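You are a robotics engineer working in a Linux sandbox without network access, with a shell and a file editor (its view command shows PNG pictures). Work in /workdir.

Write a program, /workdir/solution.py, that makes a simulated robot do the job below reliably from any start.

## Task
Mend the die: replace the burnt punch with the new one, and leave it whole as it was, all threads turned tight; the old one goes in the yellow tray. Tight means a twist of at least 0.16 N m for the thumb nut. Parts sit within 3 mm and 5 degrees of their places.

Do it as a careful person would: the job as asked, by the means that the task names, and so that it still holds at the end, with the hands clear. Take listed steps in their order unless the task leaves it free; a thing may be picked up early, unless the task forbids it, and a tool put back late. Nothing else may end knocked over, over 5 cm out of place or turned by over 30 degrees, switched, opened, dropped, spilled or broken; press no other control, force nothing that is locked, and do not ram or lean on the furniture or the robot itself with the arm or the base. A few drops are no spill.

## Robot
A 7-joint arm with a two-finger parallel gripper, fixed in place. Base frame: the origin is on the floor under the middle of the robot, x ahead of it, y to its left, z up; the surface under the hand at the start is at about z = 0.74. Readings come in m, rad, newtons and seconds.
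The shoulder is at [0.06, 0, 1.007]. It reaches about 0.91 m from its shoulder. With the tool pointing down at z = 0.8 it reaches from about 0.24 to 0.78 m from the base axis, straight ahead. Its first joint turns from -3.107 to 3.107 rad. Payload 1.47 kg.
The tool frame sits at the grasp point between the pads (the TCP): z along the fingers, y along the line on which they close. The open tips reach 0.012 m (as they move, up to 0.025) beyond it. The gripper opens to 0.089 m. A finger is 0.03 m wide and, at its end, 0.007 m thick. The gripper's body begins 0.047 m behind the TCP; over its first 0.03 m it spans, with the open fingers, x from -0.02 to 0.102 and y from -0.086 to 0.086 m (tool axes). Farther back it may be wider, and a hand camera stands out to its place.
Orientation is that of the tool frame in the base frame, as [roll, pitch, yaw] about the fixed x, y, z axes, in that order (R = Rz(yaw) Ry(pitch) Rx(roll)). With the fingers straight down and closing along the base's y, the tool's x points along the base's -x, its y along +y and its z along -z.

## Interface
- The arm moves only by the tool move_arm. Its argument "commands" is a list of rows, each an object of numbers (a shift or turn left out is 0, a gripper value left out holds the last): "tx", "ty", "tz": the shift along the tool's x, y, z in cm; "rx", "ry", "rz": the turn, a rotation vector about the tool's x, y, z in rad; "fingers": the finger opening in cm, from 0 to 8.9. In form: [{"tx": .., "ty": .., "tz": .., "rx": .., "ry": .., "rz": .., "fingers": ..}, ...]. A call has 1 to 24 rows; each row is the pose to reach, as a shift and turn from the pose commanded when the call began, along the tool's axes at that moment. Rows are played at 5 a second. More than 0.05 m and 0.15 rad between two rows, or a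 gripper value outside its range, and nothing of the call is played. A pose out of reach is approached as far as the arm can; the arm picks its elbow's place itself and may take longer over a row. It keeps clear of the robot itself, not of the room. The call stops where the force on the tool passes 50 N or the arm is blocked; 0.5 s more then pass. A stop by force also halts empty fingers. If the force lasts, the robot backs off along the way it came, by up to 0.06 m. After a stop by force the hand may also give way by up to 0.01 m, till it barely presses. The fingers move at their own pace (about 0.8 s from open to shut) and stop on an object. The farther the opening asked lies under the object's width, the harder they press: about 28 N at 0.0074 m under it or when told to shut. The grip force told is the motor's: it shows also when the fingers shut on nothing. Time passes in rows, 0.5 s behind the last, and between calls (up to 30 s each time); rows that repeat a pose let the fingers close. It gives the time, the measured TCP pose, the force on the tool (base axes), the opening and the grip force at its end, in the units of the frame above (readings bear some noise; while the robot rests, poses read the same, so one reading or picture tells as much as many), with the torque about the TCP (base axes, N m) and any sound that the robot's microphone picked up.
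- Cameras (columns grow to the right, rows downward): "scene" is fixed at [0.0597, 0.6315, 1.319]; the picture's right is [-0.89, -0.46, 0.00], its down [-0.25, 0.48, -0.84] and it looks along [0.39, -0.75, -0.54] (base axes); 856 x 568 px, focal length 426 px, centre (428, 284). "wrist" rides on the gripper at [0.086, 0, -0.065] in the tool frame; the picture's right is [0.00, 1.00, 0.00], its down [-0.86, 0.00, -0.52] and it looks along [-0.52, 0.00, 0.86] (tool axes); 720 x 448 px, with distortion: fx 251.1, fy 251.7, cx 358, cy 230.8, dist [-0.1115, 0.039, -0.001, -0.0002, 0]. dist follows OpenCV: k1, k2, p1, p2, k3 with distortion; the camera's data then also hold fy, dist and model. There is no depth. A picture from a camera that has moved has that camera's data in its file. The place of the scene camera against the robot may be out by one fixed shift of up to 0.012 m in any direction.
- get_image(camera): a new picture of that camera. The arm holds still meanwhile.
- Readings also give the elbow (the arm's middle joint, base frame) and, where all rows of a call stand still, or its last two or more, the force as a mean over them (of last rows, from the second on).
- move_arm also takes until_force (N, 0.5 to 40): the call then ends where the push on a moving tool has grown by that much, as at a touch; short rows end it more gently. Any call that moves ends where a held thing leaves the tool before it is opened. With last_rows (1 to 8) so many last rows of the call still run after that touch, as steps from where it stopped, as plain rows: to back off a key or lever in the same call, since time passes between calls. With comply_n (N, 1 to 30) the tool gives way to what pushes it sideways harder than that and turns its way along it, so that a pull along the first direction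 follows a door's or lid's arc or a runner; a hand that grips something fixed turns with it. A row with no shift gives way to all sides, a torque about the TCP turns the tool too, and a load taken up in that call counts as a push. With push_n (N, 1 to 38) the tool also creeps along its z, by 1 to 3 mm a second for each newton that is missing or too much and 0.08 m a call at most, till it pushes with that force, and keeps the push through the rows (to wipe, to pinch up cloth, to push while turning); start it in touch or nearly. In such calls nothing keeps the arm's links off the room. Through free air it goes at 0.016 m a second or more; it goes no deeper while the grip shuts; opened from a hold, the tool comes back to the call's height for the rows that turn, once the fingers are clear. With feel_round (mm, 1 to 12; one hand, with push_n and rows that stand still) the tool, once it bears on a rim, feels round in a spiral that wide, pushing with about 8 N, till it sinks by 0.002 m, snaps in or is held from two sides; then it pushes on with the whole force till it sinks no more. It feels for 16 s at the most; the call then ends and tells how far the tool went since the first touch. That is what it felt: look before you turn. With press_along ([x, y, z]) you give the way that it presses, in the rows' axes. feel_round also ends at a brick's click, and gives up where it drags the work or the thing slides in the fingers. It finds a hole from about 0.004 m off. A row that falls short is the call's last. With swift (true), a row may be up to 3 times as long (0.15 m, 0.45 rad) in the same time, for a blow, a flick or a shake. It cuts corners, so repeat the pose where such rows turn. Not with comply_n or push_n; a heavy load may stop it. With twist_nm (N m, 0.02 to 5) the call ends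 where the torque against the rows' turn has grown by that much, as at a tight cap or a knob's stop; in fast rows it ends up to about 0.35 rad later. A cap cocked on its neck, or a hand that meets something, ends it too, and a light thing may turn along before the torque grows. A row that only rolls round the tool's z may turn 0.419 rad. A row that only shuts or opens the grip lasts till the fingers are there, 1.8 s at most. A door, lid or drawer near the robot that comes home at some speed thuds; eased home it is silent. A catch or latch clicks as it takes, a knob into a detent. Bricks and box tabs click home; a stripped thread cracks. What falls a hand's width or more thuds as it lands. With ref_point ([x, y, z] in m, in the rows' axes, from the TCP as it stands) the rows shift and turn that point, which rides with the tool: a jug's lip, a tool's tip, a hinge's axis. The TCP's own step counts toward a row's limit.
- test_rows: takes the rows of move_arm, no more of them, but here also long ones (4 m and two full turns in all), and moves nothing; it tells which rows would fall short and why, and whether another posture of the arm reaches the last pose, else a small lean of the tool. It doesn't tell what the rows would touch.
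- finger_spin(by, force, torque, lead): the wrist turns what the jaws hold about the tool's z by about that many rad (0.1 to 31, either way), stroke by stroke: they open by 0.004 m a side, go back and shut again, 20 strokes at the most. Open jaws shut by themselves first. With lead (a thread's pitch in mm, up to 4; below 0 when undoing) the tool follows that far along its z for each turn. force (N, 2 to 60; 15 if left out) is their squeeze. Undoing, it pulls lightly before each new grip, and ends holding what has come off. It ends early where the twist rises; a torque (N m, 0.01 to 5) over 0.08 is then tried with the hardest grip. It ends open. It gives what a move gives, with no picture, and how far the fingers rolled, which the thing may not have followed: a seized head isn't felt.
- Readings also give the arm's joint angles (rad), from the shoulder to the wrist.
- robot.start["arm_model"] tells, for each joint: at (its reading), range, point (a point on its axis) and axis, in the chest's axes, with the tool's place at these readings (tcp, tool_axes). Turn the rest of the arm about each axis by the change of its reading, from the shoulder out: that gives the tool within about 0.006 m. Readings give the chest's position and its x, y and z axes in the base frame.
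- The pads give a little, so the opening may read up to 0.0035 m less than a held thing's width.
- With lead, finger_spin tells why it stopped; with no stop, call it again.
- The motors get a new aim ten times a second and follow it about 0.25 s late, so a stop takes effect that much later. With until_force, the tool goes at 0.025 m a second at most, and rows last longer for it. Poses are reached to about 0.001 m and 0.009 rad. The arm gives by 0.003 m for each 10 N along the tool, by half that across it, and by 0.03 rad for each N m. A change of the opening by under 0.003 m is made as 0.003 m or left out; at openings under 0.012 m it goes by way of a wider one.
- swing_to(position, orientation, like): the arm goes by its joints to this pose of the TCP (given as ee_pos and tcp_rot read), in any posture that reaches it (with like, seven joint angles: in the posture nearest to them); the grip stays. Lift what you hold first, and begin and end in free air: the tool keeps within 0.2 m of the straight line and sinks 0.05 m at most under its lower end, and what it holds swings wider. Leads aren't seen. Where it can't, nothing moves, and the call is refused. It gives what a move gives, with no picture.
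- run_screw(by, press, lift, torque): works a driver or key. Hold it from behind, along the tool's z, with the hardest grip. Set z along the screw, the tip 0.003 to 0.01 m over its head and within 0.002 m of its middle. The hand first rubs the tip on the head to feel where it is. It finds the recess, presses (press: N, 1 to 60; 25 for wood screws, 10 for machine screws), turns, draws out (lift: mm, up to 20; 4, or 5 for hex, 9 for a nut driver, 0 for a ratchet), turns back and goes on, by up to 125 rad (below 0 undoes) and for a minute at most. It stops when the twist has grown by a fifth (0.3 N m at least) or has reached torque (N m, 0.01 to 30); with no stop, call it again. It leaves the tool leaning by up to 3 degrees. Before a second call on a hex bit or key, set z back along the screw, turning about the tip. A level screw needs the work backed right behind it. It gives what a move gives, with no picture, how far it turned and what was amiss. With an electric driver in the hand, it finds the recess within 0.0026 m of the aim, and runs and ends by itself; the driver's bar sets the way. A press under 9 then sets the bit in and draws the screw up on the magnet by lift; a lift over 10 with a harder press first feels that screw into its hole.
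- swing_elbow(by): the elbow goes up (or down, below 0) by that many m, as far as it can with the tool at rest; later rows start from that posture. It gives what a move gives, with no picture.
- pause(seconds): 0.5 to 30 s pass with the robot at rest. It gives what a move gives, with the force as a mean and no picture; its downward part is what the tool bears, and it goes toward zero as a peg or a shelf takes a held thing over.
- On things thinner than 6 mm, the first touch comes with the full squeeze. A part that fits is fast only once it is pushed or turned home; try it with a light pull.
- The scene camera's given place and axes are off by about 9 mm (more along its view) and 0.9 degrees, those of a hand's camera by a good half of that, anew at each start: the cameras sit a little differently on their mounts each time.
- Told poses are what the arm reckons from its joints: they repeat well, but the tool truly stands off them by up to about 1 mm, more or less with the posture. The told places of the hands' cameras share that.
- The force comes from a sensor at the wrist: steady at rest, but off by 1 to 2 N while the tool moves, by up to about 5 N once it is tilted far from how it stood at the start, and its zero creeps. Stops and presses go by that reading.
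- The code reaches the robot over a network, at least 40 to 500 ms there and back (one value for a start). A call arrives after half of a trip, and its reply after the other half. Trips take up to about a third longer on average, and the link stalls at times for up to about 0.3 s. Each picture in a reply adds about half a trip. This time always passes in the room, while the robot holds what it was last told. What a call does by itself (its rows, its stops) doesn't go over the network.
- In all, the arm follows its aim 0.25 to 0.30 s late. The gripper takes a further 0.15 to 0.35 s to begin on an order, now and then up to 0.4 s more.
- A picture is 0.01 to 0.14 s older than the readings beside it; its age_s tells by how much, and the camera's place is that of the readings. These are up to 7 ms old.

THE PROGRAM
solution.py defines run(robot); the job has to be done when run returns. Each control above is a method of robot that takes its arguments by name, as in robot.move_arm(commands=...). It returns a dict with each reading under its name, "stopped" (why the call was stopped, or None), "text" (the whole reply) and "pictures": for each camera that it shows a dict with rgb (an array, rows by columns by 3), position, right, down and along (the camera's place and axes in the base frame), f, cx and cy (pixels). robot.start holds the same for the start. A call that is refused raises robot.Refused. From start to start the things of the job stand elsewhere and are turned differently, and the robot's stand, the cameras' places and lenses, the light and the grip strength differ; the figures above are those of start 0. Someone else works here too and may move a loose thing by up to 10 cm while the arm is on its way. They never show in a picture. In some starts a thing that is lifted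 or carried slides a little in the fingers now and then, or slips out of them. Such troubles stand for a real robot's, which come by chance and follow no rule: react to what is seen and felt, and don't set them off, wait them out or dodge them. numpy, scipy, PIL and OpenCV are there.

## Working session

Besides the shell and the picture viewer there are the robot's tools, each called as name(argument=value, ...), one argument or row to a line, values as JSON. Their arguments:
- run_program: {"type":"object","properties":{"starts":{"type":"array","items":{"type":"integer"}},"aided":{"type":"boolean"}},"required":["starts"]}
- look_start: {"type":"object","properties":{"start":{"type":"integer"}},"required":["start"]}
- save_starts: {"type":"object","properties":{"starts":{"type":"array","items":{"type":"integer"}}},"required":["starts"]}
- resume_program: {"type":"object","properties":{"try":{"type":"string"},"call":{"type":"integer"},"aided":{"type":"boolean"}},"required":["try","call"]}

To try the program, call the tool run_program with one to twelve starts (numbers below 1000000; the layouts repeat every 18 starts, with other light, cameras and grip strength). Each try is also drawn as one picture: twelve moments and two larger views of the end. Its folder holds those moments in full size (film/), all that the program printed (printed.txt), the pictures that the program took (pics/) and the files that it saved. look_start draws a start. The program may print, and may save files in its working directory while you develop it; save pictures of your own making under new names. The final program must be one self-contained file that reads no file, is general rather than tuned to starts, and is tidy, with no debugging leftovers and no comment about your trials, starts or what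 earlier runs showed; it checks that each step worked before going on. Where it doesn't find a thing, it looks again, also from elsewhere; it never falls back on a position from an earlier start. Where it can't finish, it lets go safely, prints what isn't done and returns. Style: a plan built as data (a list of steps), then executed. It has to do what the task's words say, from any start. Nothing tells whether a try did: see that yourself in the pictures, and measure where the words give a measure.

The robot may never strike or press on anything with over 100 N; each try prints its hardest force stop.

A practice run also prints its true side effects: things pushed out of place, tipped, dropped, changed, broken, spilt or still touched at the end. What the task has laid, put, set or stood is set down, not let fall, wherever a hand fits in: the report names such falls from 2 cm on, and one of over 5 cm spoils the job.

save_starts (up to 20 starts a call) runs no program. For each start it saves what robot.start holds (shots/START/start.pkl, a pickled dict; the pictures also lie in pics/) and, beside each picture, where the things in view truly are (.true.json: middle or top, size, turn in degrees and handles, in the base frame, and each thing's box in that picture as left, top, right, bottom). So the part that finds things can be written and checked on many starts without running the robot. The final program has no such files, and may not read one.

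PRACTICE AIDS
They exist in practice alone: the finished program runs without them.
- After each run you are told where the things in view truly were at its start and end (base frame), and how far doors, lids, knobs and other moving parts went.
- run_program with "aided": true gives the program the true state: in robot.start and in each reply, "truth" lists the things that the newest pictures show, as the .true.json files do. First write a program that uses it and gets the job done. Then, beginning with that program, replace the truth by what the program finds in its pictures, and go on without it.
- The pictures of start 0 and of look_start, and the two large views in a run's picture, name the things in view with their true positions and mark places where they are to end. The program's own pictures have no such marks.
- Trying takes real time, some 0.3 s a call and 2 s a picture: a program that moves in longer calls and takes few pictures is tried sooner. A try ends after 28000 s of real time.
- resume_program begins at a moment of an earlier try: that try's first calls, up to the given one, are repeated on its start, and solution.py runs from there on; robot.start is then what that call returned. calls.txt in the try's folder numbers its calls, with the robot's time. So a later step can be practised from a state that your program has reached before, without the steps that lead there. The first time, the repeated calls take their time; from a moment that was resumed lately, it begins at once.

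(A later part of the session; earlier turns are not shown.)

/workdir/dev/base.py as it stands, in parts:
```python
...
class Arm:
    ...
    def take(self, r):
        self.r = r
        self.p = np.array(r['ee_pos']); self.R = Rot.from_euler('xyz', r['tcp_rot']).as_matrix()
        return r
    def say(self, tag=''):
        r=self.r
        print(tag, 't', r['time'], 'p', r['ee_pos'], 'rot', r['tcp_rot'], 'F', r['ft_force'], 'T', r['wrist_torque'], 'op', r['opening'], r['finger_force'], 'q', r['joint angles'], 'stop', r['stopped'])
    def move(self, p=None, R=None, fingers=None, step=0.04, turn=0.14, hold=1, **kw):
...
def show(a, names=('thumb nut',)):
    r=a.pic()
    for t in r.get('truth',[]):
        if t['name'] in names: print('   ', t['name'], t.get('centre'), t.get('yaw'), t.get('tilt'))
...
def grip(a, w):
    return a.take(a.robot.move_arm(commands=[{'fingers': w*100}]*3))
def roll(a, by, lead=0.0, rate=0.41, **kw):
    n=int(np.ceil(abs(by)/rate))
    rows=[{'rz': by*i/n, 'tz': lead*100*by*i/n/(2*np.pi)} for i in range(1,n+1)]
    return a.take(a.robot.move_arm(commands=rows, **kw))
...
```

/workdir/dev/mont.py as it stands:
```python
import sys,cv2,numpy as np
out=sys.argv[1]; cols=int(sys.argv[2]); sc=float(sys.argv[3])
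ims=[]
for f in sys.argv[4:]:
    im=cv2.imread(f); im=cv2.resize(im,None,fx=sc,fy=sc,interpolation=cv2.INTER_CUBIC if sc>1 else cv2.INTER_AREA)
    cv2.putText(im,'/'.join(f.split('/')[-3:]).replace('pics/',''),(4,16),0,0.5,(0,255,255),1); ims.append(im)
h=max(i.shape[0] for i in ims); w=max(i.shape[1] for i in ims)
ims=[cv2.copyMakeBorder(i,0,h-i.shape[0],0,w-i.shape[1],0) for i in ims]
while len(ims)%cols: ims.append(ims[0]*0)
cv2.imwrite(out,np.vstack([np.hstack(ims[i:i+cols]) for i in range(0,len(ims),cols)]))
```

View /workdir/v/a.png

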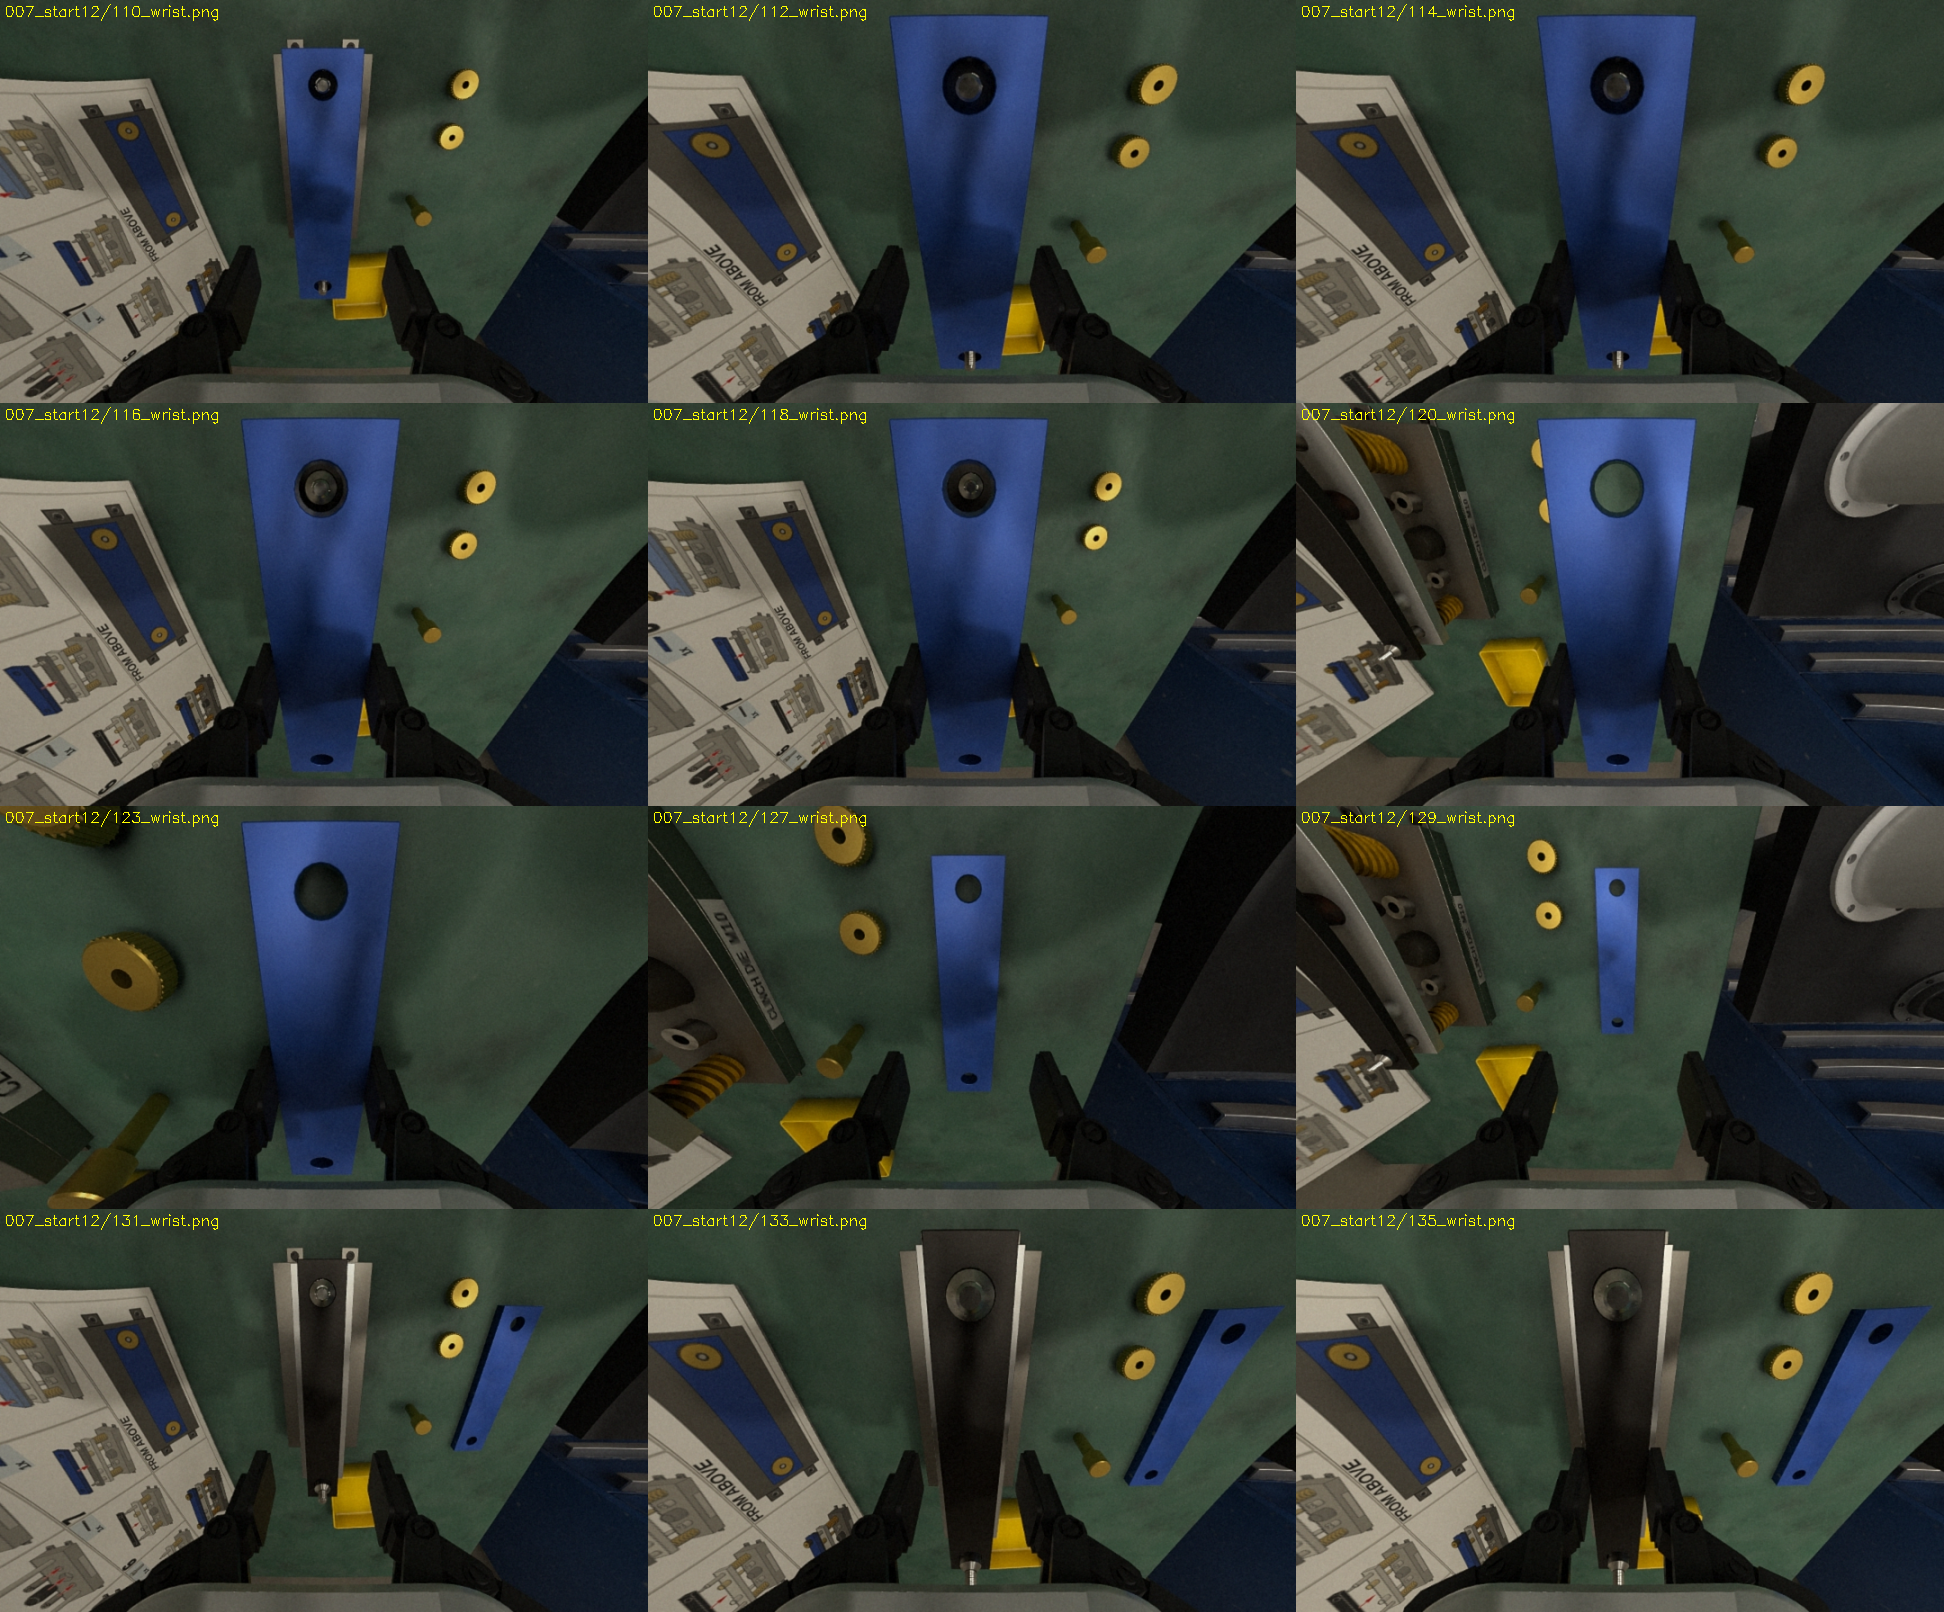

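View /workdir/v/b.png

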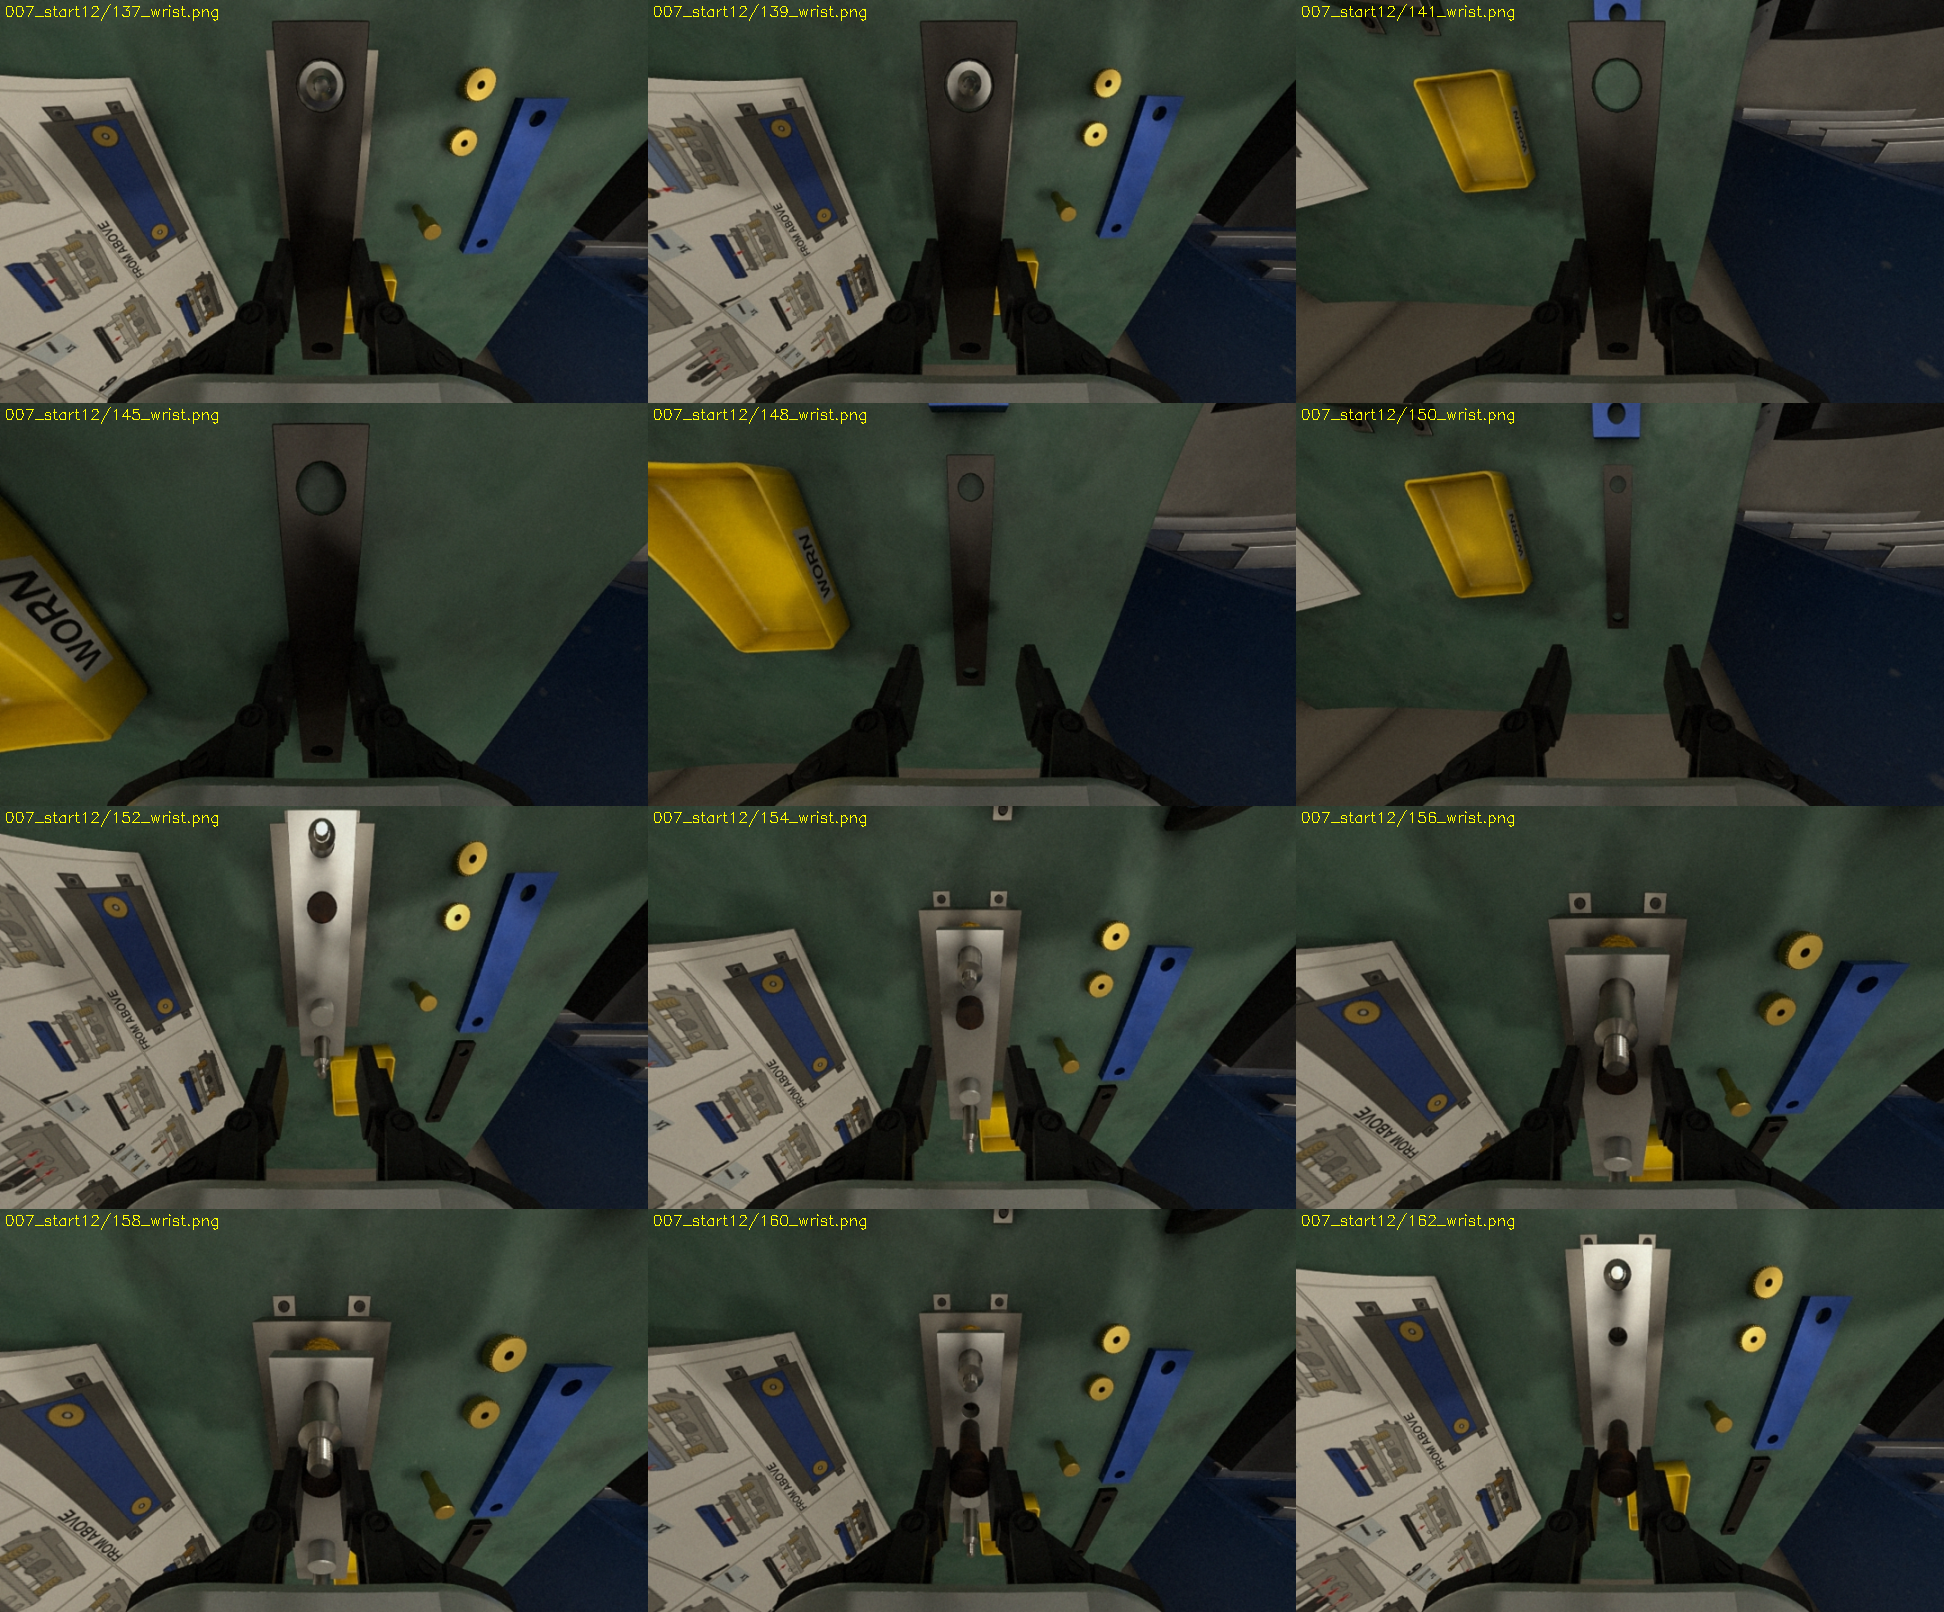

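```bash
cd /workdir; cat dev/base.py > solution.py; cat >> solution.py <<'EOF'
def run(robot):
    a = Arm(robot)
    a.move([0.543,0.329,0.95]); show(a,('burnt punch',))
    a.move([0.543,0.329,0.825]); a.move([0.543,0.329,0.80], step=0.002, until_force=3); a.say('touch'); show(a,('burnt punch',))
    grip(a,0.035); a.move([0.543,0.329,0.95]); show(a,('burnt punch',))
    a.move([0.482,0.154,0.95]); a.move([0.482,0.154,0.87]);  show(a,('new punch',))
    a.move([0.482,0.154,0.808],step=0.02); show(a,('new punch',))
    grip(a,0.015); a.say('grip new'); show(a,('new punch',))
    a.move([0.482,0.154,0.97]); a.move([0.61,0.044,0.97]); a.move([0.61,0.044,0.915]); a.say(); show(a,('new punch',))
    a.move([0.61,0.044,0.86], step=0.003, until_force=6); a.say('in'); show(a,('new punch',))
    grip(a,0.035); a.move([0.61,0.044,0.96]); show(a,('new punch',))
    a.move([0.37,0.36,0.96],fingers=0.055); a.move([0.37,0.36,0.80]); a.move([0.37,0.36,0.767],step=0.01); a.say()
    grip(a,0.024); a.say('bar'); a.move([0.37,0.36,0.97]); a.move([0.61,0.09,0.97]); a.move([0.61,0.09,0.93]); show(a,('black backing bar',))
    a.move([0.61,0.09,0.875], step=0.003, until_force=8); a.say('bar on'); show(a,('black backing bar',))
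    grip(a,0.055); a.move([0.61,0.09,0.96]); show(a,('black backing bar',))
    a.move([0.371,0.12,0.96],fingers=0.07); a.move([0.371,0.12,0.80]); a.move([0.371,0.12,0.765],step=0.01); a.say()
    grip(a,0.04); a.say('plate'); a.move([0.371,0.12,0.97]); a.move([0.61,0.09,0.97]); a.move([0.61,0.09,0.93]); show(a,('blue top plate',))
    a.move([0.61,0.09,0.88], step=0.003, until_force=8); a.say('plate on'); show(a,('blue top plate',))
    grip(a,0.07); a.move([0.61,0.09,0.96]); show(a,('blue top plate',))
    a.move([0.45,0.001,0.96],fingers=0.05); a.move([0.45,0.001,0.80]); a.move([0.45,0.001,0.767],step=0.01); a.say()
    grip(a,0.027); a.say('nut'); a.move([0.45,0.001,0.97]); a.move([0.61,0.002,0.97]); a.move([0.61,0.002,0.93]); show(a)
    roll(a,-4.0)
    a.move([0.61,0.002,0.93]); a.say()
    a.move([0.61,0.002,0.91], step=0.001, until_force=4); a.say('nut on'); show(a)
EOF
```

```text
(no output)
```

resume_program(
  try="007_start12",
  call=140,
  aided=true,
)

```text
start 12: the program ran to its end; ended at 645 s after 62 calls; force stops 0; side effects: die nut is still touched; picture: runs/008_start12/film.png
truly, at the start (base frame, m): flange pilot middle [0.61, 0.09, 0.775], turned -90.0 degrees; punch plate middle [0.61, 0.09, 0.832], turned -90.0 degrees; black backing bar middle [0.61, 0.09, 0.862], turned -90.0 degrees; blue top plate middle [0.61, 0.09, 0.874], turned -90.0 degrees; silver punch middle [0.61, 0.136, 0.828], turned -90.0 degrees; new punch middle [0.482, 0.154, 0.769], turned 135.0 degrees; die anvil middle [0.61, 0.136, 0.771], turned -90.0 degrees; die spring middle [0.61, 0.178, 0.797], turned -90.0 degrees; die anvil middle [0.61, 0.044, 0.771], turned -90.0 degrees; die spring middle [0.61, 0.002, 0.797], turned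 -90.0 degrees; thumb nut middle [0.61, 0.178, 0.891], turned -90.0 degrees; thumb nut middle [0.61, 0.002, 0.891], turned -90.0 degrees; burnt punch middle [0.61, 0.044, 0.828], turned -90.0 degrees; yellow tray top [0.543, 0.329, 0.744], turned -86.0 degrees; yellow tray middle [0.543, 0.329, 0.757], turned -86.0 degrees
truly, at the end (base frame, m): flange pilot middle [0.61, 0.09, 0.775], turned -90.0 degrees; punch plate middle [0.61, 0.09, 0.832], turned -90.0 degrees; black backing bar middle [0.611, 0.09, 0.862], turned -90.0 degrees; blue top plate middle [0.611, 0.09, 0.874], turned -90.0 degrees; silver punch middle [0.61, 0.136, 0.828], turned -90.0 degrees; new punch middle [0.611, 0.044, 0.828], turned 135.0 degrees; die anvil middle [0.61, 0.136, 0.771], turned -90.0 degrees; die spring middle [0.61, 0.178, 0.797], turned -90.0 degrees; die anvil middle [0.61, 0.044, 0.771], turned -90.0 degrees; die spring middle [0.61, 0.002, 0.797], turned -90.0 degrees; thumb nut middle [0.45, 0.06, 0.749], turned 34.0 degrees; thumb nut middle [0.61, 0.002, 0.898], turned -79.0 degrees; burnt punch middle [0.544, 0.329, 0.773], turned -90.0 degrees; yellow tray top [0.543, 0.329, 0.744], turned -86.0 degrees; tape measure middle [0.41, -0.13, 0.773], turned -91.0 degrees; leaflet middle [0.885, 0.212, 0.873], turned -84.0 degrees
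5] rot [3.14, 0.0, -1.571] F [-0.9, 0.3, 0.7] T [0.25, 0.02, 0.04] op 0.0321 27.2 q [0.565, 0.374, 0.286, 2.22, -0.19, 0.572, 2.564] stop None
    black backing bar [0.61, 0.09, 0.908] -90.0 0
bar on t 590.4 p [0.6105, 0.0905, 0.8844] rot [3.14, 0.0, -1.571] F [-0.4, 0.1, -2.1] T [-0.01, 0.02, -0.01] op 0.0321 27.9 q [0.152, 0.374, 0.012, 1.798, -0.005, 0.972, 1.737] stop stopped in row 19: the force on the tool changed by as much as was asked; the commanded pose now lies on the row's line, as far along as the tool got
    black backing bar [0.611, 0.09, 0.862] -90.0 0
    black backing bar [0.611, 0.09, 0.862] -90.0 0
 t 601.4 p [0.3718, 0.1199, 0.7651] rot [3.14, 0.0, -1.571] F [-0.3, 0.5, 0.6] T [-0.08, -0.05, 0.01] op 0.0696 0.1 q [0.209, 0.014, 0.157, 2.738, -0.003, 0.393, 1.941] stop None
plate t 604.0 p [0.3715, 0.1199, 0.7652] rot [3.14, 0.0, -1.571] F [-0.5, -0.3, 1.2] T [-0.54, 0.1, -0.01] op 0.048 28.0 q [0.209, 0.012, 0.157, 2.738, -0.003, 0.393, 1.941] stop None
    blue top plate [0.61, 0.09, 0.912] -90.0 0
plate on t 615.4 p [0.6106, 0.09, 0.892] rot [3.14, 0.0, -1.569] F [-0.4, 0.3, -1.5] T [-0.15, 0.01, -0.02] op 0.048 27.5 q [0.143, 0.363, 0.021, 1.787, -0.007, 0.991, 1.737] stop stopped in row 16: the force on the tool changed by as much as was asked; the commanded pose now lies on the row's line, as far along as the tool got
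    blue top plate [0.611, 0.09, 0.874] -90.0 0
    blue top plate [0.611, 0.09, 0.874] -90.0 0
 t 626.1 p [0.4505, 0.0009, 0.767] rot [3.14, 0.0, -1.571] F [-0.1, 0.1, 0.8] T [-0.03, -0.01, 0.01] op 0.0495 0.0 q [0.054, 0.152, -0.049, 2.539, 0.019, 0.454, 1.559] stop None
nut t 628.8 p [0.4505, 0.0009, 0.7672] rot [3.14, 0.0, -1.571] F [-0.1, 0.3, 0.8] T [-0.04, 0.0, 0.01] op 0.0315 16.8 q [0.054, 0.152, -0.049, 2.539, 0.017, 0.454, 1.559] stop None
    thumb nut [0.45, 0.06, 0.749] 34.0 0
    thumb nut [0.61, 0.002, 0.912] 52.0 1
 t 639.8 p [0.6096, 0.002, 0.9301] rot [-3.141, 0.0, 2.428] F [-0.4, 0.1, -0.5] T [-0.03, -0.05, 0.0] op 0.0315 16.0 q [-0.36, 0.319, 0.412, 1.77, -0.143, 1.082, -2.327] stop None
nut on t 644.3 p [0.61, 0.0023, 0.9168] rot [-3.141, 0.0, 2.428] F [-0.2, 0.3, 0.9] T [-0.01, -0.05, 0.01] op 0.0315 16.6 q [-0.358, 0.335, 0.408, 1.789, -0.15, 1.047, -2.321] stop stopped in row 18: the force on the tool changed by as much as was asked; the commanded pose now lies on the row's line, as far along as the tool got
    thumb nut [0.45, 0.06, 0.749] 34.0 0
    thumb nut [0.61, 0.002, 0.898] -79.0 0
```

```bash
cd /workdir; cat runs/008_start12/printed.txt | cut -c1-130; tail -3 runs/008_start12/calls.txt; L=($(ls runs/008_start12/pics/*wrist.png)); echo ${#L[@]}; python3 dev/mont.py v/a.png 3 0.9 ${L[@]:1:9} ${L[@]: -3}
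```

```text
    burnt punch [0.544, 0.329, 0.911] -90.0 0
touch t 536.8 p [0.5437, 0.329, 0.8117] rot [3.141, 0.0, -1.571] F [-0.1, 0.4, 0.7] T [-0.05, -0.01, 0.0] op 0.0219 21.8 q [0.422,
    burnt punch [0.544, 0.329, 0.773] -90.0 0
    burnt punch [0.544, 0.329, 0.773] -90.0 0
    new punch [0.482, 0.154, 0.769] 135.0 0
    new punch [0.482, 0.154, 0.769] 135.0 0
grip new t 551.4 p [0.4819, 0.1533, 0.8085] rot [3.141, 0.0, -1.571] F [-0.2, 0.4, 0.9] T [-0.06, -0.03, -0.01] op 0.0219 27.0 q [
    new punch [0.482, 0.154, 0.769] 135.0 0
 t 557.8 p [0.6097, 0.0439, 0.915] rot [3.141, 0.0, -1.571] F [-0.2, 0.0, -0.5] T [-0.01, -0.02, -0.01] op 0.0219 27.3 q [0.087, 0
    new punch [0.61, 0.044, 0.876] 135.0 0
in t 563.2 p [0.6104, 0.0439, 0.8674] rot [3.141, 0.0, -1.571] F [-0.8, 0.3, 1.4] T [-0.05, -0.02, 0.0] op 0.0219 27.2 q [0.089, 0
    new punch [0.611, 0.044, 0.828] 135.0 0
    new punch [0.611, 0.044, 0.828] 135.0 0
 t 575.4 p [0.3705, 0.3608, 0.7673] rot [3.141, 0.0, -1.571] F [0.0, -0.1, 0.9] T [0.01, 0.0, 0.02] op 0.0549 0.1 q [0.569, 0.375,
bar t 578.0 p [0.3705, 0.3596, 0.7675] rot [3.14, 0.0, -1.571] F [-0.9, 0.3, 0.7] T [0.25, 0.02, 0.04] op 0.0321 27.2 q [0.565, 0.
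    black backing bar [0.61, 0.09, 0.908] -90.0 0
bar on t 590.4 p [0.6105, 0.0905, 0.8844] rot [3.14, 0.0, -1.571] F [-0.4, 0.1, -2.1] T [-0.01, 0.02, -0.01] op 0.0321 27.9 q [0.1
    black backing bar [0.611, 0.09, 0.862] -90.0 0
    black backing bar [0.611, 0.09, 0.862] -90.0 0
 t 601.4 p [0.3718, 0.1199, 0.7651] rot [3.14, 0.0, -1.571] F [-0.3, 0.5, 0.6] T [-0.08, -0.05, 0.01] op 0.0696 0.1 q [0.209, 0.01
plate t 604.0 p [0.3715, 0.1199, 0.7652] rot [3.14, 0.0, -1.571] F [-0.5, -0.3, 1.2] T [-0.54, 0.1, -0.01] op 0.048 28.0 q [0.209,
    blue top plate [0.61, 0.09, 0.912] -90.0 0
plate on t 615.4 p [0.6106, 0.09, 0.892] rot [3.14, 0.0, -1.569] F [-0.4, 0.3, -1.5] T [-0.15, 0.01, -0.02] op 0.048 27.5 q [0.143
    blue top plate [0.611, 0.09, 0.874] -90.0 0
    blue top plate [0.611, 0.09, 0.874] -90.0 0
 t 626.1 p [0.4505, 0.0009, 0.767] rot [3.14, 0.0, -1.571] F [-0.1, 0.1, 0.8] T [-0.03, -0.01, 0.01] op 0.0495 0.0 q [0.054, 0.152
nut t 628.8 p [0.4505, 0.0009, 0.7672] rot [3.14, 0.0, -1.571] F [-0.1, 0.3, 0.8] T [-0.04, 0.0, 0.01] op 0.0315 16.8 q [0.054, 0.
    thumb nut [0.45, 0.06, 0.749] 34.0 0
    thumb nut [0.61, 0.002, 0.912] 52.0 1
 t 639.8 p [0.6096, 0.002, 0.9301] rot [-3.141, 0.0, 2.428] F [-0.4, 0.1, -0.5] T [-0.03, -0.05, 0.0] op 0.0315 16.0 q [-0.36, 0.3
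nut on t 644.3 p [0.61, 0.0023, 0.9168] rot [-3.141, 0.0, 2.428] F [-0.2, 0.3, 0.9] T [-0.01, -0.05, 0.01] op 0.0315 16.6 q [-0.35
    thumb nut [0.45, 0.06, 0.749] 34.0 0
    thumb nut [0.61, 0.002, 0.898] -79.0 0
200 639.8 s move_arm
201 644.3 s move_arm
202 644.7 s get_image
18
```

View /workdir/v/a.png

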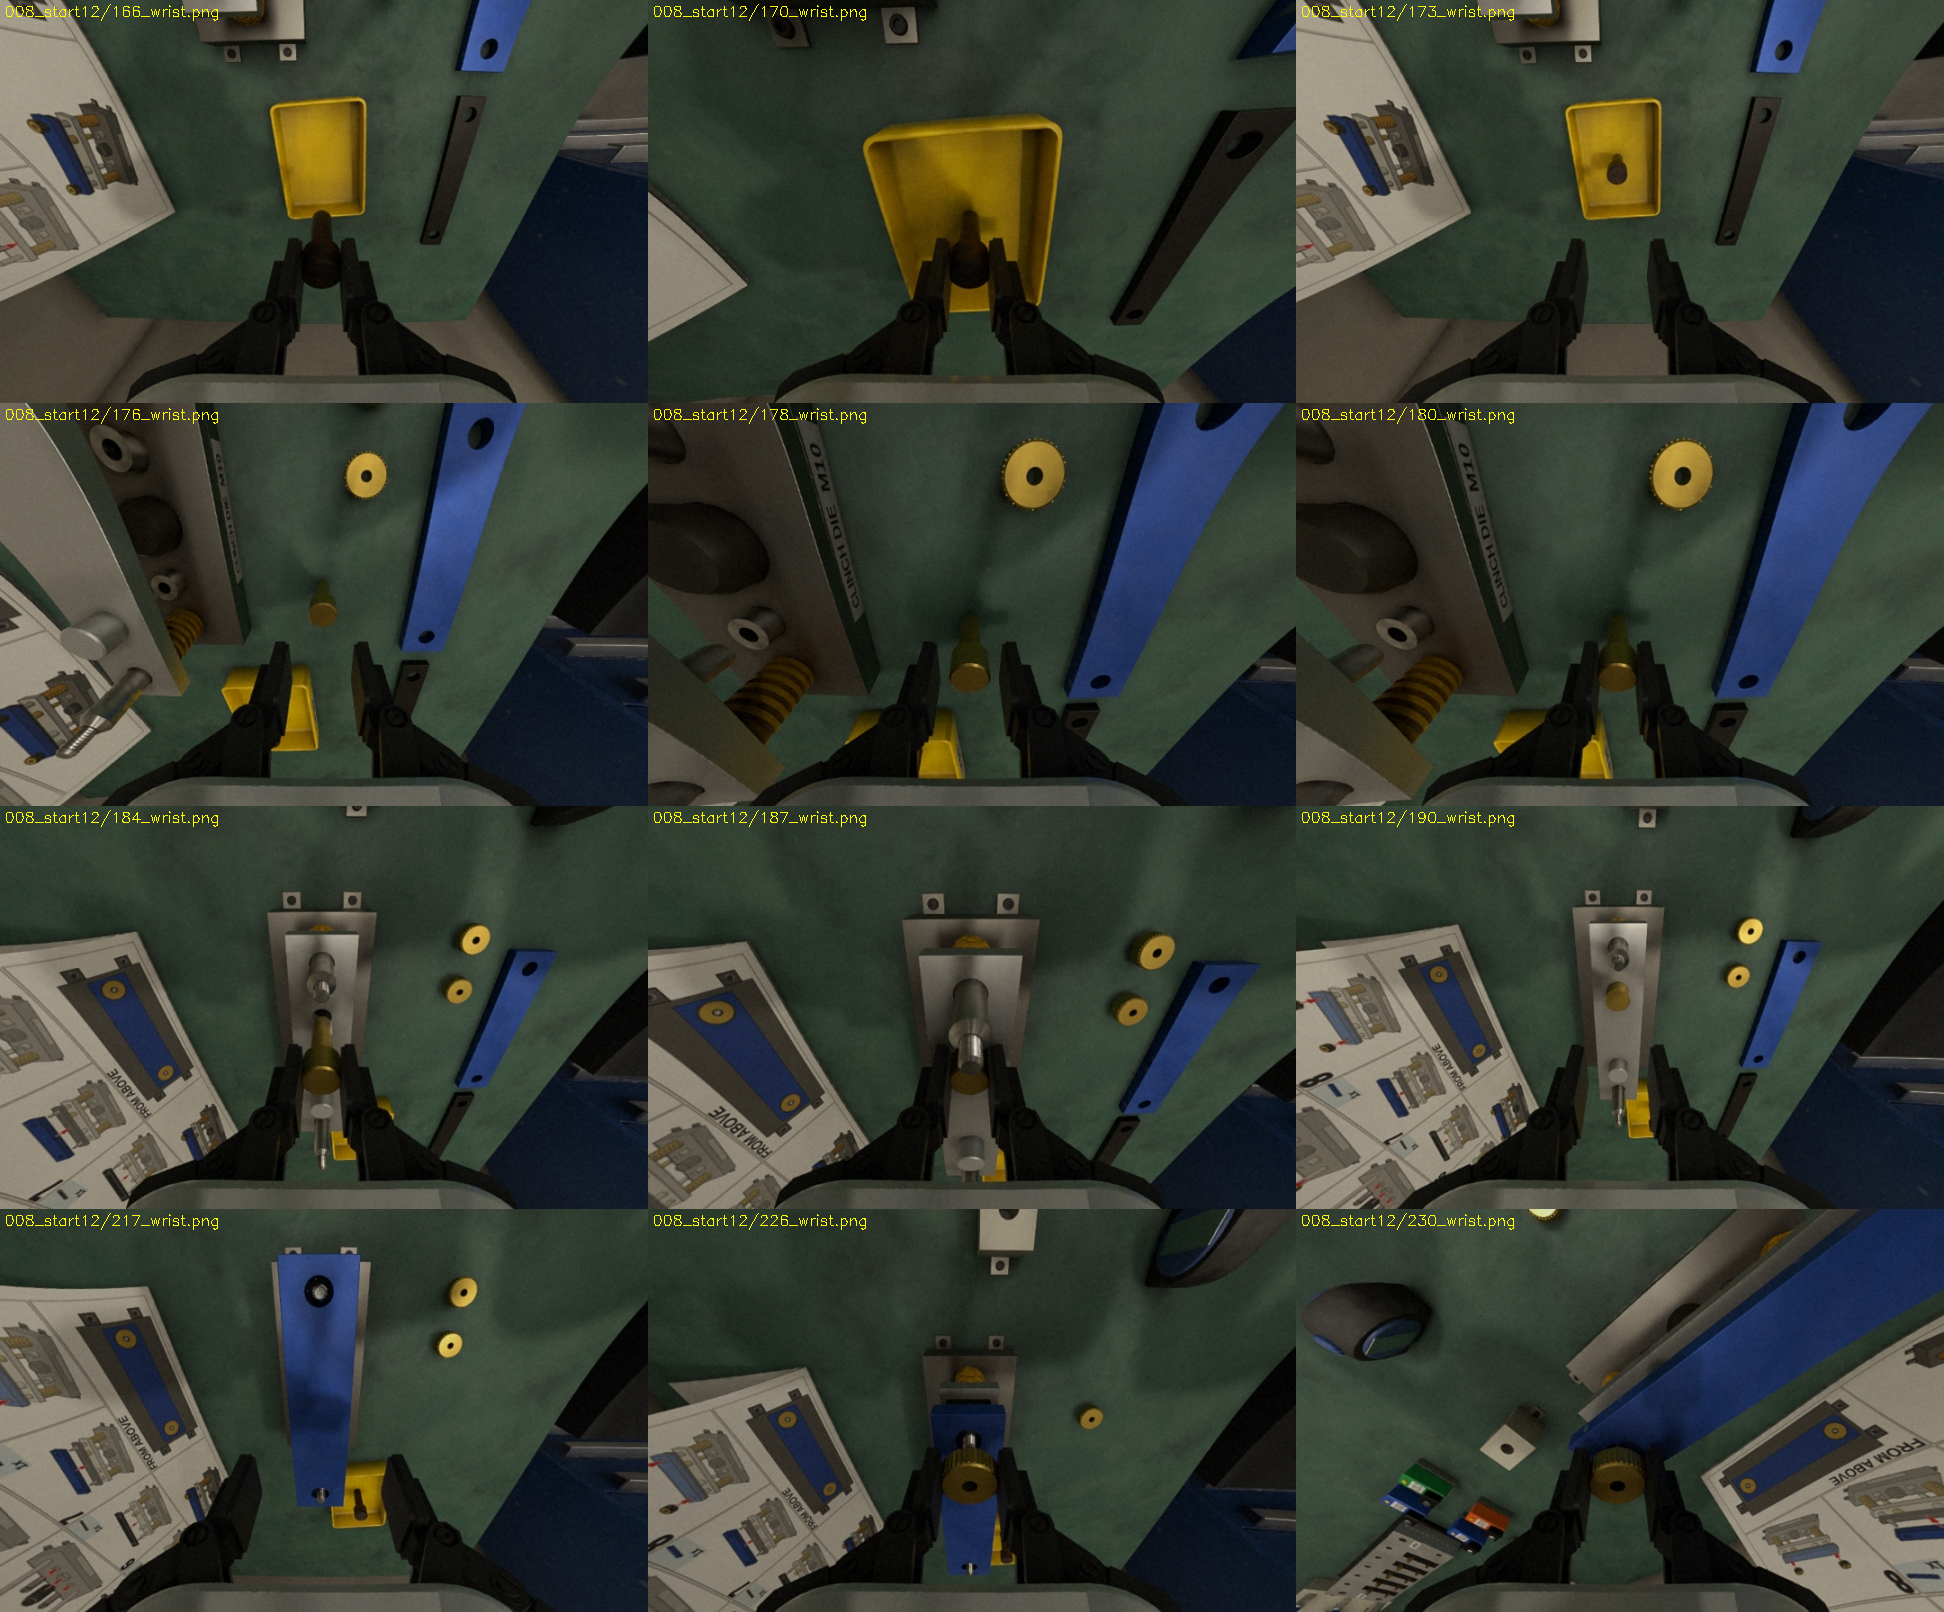

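```bash
cd /workdir; cat dev/base.py > solution.py; cat >> solution.py <<'EOF'
def run(robot):
    a = Arm(robot)
    a.take(robot.move_arm(commands=[{'tz':0.06}]*3)); a.say('press')
    for k in range(10):
        roll(a, 5.0, lead=0.00125, rate=0.41 if k<6 else 0.21, twist_nm=0.1); a.say('do'); show(a)
        if a.r['stopped']: break
        p=a.p.copy()
        if k<1:
            a.move(p+[0,0,0.003],step=0.001, until_force=4); a.say('pull')
            a.move(p)
        grip(a,0.040); 
        roll(a, -5.0)
        grip(a,0.028); a.say('grip')
    for i in range(8):
        roll(a, 0.05, rate=0.05); a.say('tight')
        if abs(a.r['wrist_torque'][2])>0.3: break
    show(a)
    grip(a,0.045); a.say('open'); show(a)
EOF
```

```text
(no output)
```

resume_program(
  try="008_start12",
  call=202,
  aided=true,
)

```text
start 12: the program ran to its end; ended at 757 s after 51 calls; force stops 0; side effects: none; picture: runs/009_start12/film.png
truly, at the start (base frame, m): flange pilot middle [0.61, 0.09, 0.775], turned -90.0 degrees; punch plate middle [0.61, 0.09, 0.832], turned -90.0 degrees; black backing bar middle [0.61, 0.09, 0.862], turned -90.0 degrees; blue top plate middle [0.61, 0.09, 0.874], turned -90.0 degrees; silver punch middle [0.61, 0.136, 0.828], turned -90.0 degrees; new punch middle [0.482, 0.154, 0.769], turned 135.0 degrees; die anvil middle [0.61, 0.136, 0.771], turned -90.0 degrees; die spring middle [0.61, 0.178, 0.797], turned -90.0 degrees; die anvil middle [0.61, 0.044, 0.771], turned -90.0 degrees; die spring middle [0.61, 0.002, 0.797], turned -90.0 degrees; thumb nut middle [0.61, 0.178, 0.891], turned -90.0 degrees; thumb nut middle [0.61, 0.002, 0.891], turned -90.0 degrees; burnt punch middle [0.61, 0.044,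 0.828], turned -90.0 degrees; yellow tray top [0.543, 0.329, 0.744], turned -86.0 degrees; yellow tray middle [0.543, 0.329, 0.757], turned -86.0 degrees
truly, at the end (base frame, m): flange pilot middle [0.61, 0.09, 0.775], turned -90.0 degrees; punch plate middle [0.61, 0.09, 0.832], turned -90.0 degrees; black backing bar middle [0.611, 0.09, 0.862], turned -90.0 degrees; blue top plate middle [0.611, 0.09, 0.874], turned -90.0 degrees; silver punch middle [0.61, 0.136, 0.828], turned -90.0 degrees; new punch middle [0.611, 0.044, 0.828], turned 135.0 degrees; die anvil middle [0.61, 0.136, 0.771], turned -90.0 degrees; die spring middle [0.61, 0.178, 0.797], turned -90.0 degrees; die anvil middle [0.61, 0.044, 0.771], turned -90.0 degrees; die spring middle [0.61, 0.002, 0.797], turned -90.0 degrees; thumb nut middle [0.45, 0.06, 0.749], turned 34.0 degrees; thumb nut middle [0.61, 0.002, 0.891], turned -69.0 degrees; burnt punch middle [0.544, 0.329, 0.773], turned -90.0 degrees; yellow tray top [0.543, 0.329, 0.744], turned -86.0 degrees; tape measure middle [0.41, -0.13, 0.773], turned -91.0 degrees; leaflet middle [0.885, 0.212, 0.873], turned -84.0 degrees
1.023, 2.505] stop None
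    thumb nut [0.45, 0.06, 0.749] 34.0 0
    thumb nut [0.61, 0.002, 0.891] 77.0 0
grip t 740.7 p [0.6102, 0.0021, 0.9103] rot [-3.141, -0.005, 2.427] F [-1.2, 0.3, 3.0] T [-0.04, -0.06, 0.0] op 0.0321 16.7 q [-0.318, 0.339, 0.363, 1.794, -0.133, 1.035, -2.335] stop None
do t 744.2 p [0.6091, 0.0022, 0.9096] rot [-3.138, 0.0, 0.009] F [-1.1, 0.8, 1.1] T [-0.09, -0.06, -0.13] op 0.0315 16.3 q [-0.037, 0.316, 0.044, 1.805, -0.012, 1.023, 0.003] stop stopped in row 14: the torque grew by the amount asked; the commanded pose is now the measured one
    thumb nut [0.45, 0.06, 0.749] 34.0 0
    thumb nut [0.61, 0.002, 0.891] -65.0 0
tight t 745.9 p [0.6091, 0.0022, 0.9096] rot [-3.138, 0.0, -0.026] F [-0.9, 0.5, 0.7] T [-0.1, -0.08, 0.22] op 0.0315 16.5 q [-0.033, 0.316, 0.04, 1.805, -0.01, 1.023, 0.035] stop None
tight t 747.2 p [0.609, 0.0023, 0.9096] rot [-3.138, 0.0, -0.077] F [-1.0, -0.1, 0.7] T [-0.05, -0.1, 0.24] op 0.0321 16.4 q [-0.028, 0.316, 0.033, 1.806, -0.009, 1.021, 0.086] stop None
tight t 748.3 p [0.6092, 0.0023, 0.9096] rot [-3.138, 0.0, -0.129] F [-0.6, 0.2, 0.7] T [-0.07, -0.09, 0.19] op 0.0321 16.8 q [-0.021, 0.316, 0.028, 1.806, -0.005, 1.021, 0.136] stop None
tight t 749.4 p [0.6094, 0.0023, 0.9096] rot [-3.138, 0.0, -0.178] F [0.0, 0.6, 0.5] T [-0.08, -0.11, 0.18] op 0.0321 16.6 q [-0.016, 0.316, 0.021, 1.806, -0.003, 1.019, 0.183] stop None
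tight t 750.6 p [0.6093, 0.0023, 0.9096] rot [-3.138, 0.0, -0.228] F [-0.7, 0.6, 0.7] T [-0.05, -0.08, 0.14] op 0.0321 16.6 q [-0.01, 0.316, 0.014, 1.806, -0.002, 1.019, 0.232] stop None
tight t 751.8 p [0.6093, 0.0023, 0.9096] rot [-3.138, 0.0, -0.281] F [-0.7, -0.1, 0.7] T [0.0, -0.09, 0.13] op 0.0315 15.8 q [-0.003, 0.314, 0.007, 1.806, 0.0, 1.019, 0.286] stop None
tight t 753.0 p [0.6093, 0.0024, 0.9096] rot [-3.14, 0.0, -0.332] F [-0.9, -0.1, 1.0] T [-0.02, -0.1, 0.09] op 0.0315 15.5 q [0.002, 0.314, 0.002, 1.806, 0.002, 1.019, 0.335] stop None
tight t 754.1 p [0.6091, 0.0025, 0.9096] rot [-3.14, 0.0, -0.381] F [-1.0, 0.6, 0.7] T [-0.1, -0.07, 0.04] op 0.0312 15.1 q [0.009, 0.314, -0.005, 1.806, 0.003, 1.019, 0.382] stop None
    thumb nut [0.45, 0.06, 0.749] 34.0 0
    thumb nut [0.61, 0.002, 0.891] -69.0 0
open t 756.6 p [0.6094, 0.0022, 0.9098] rot [-3.14, 0.0, -0.381] F [-0.5, 0.5, 0.5] T [-0.08, -0.07, -0.01] op 0.0447 0.1 q [0.009, 0.316, -0.005, 1.805, 0.003, 1.021, 0.382] stop None
    thumb nut [0.45, 0.06, 0.749] 34.0 0
    thumb nut [0.61, 0.002, 0.891] -69.0 0
```

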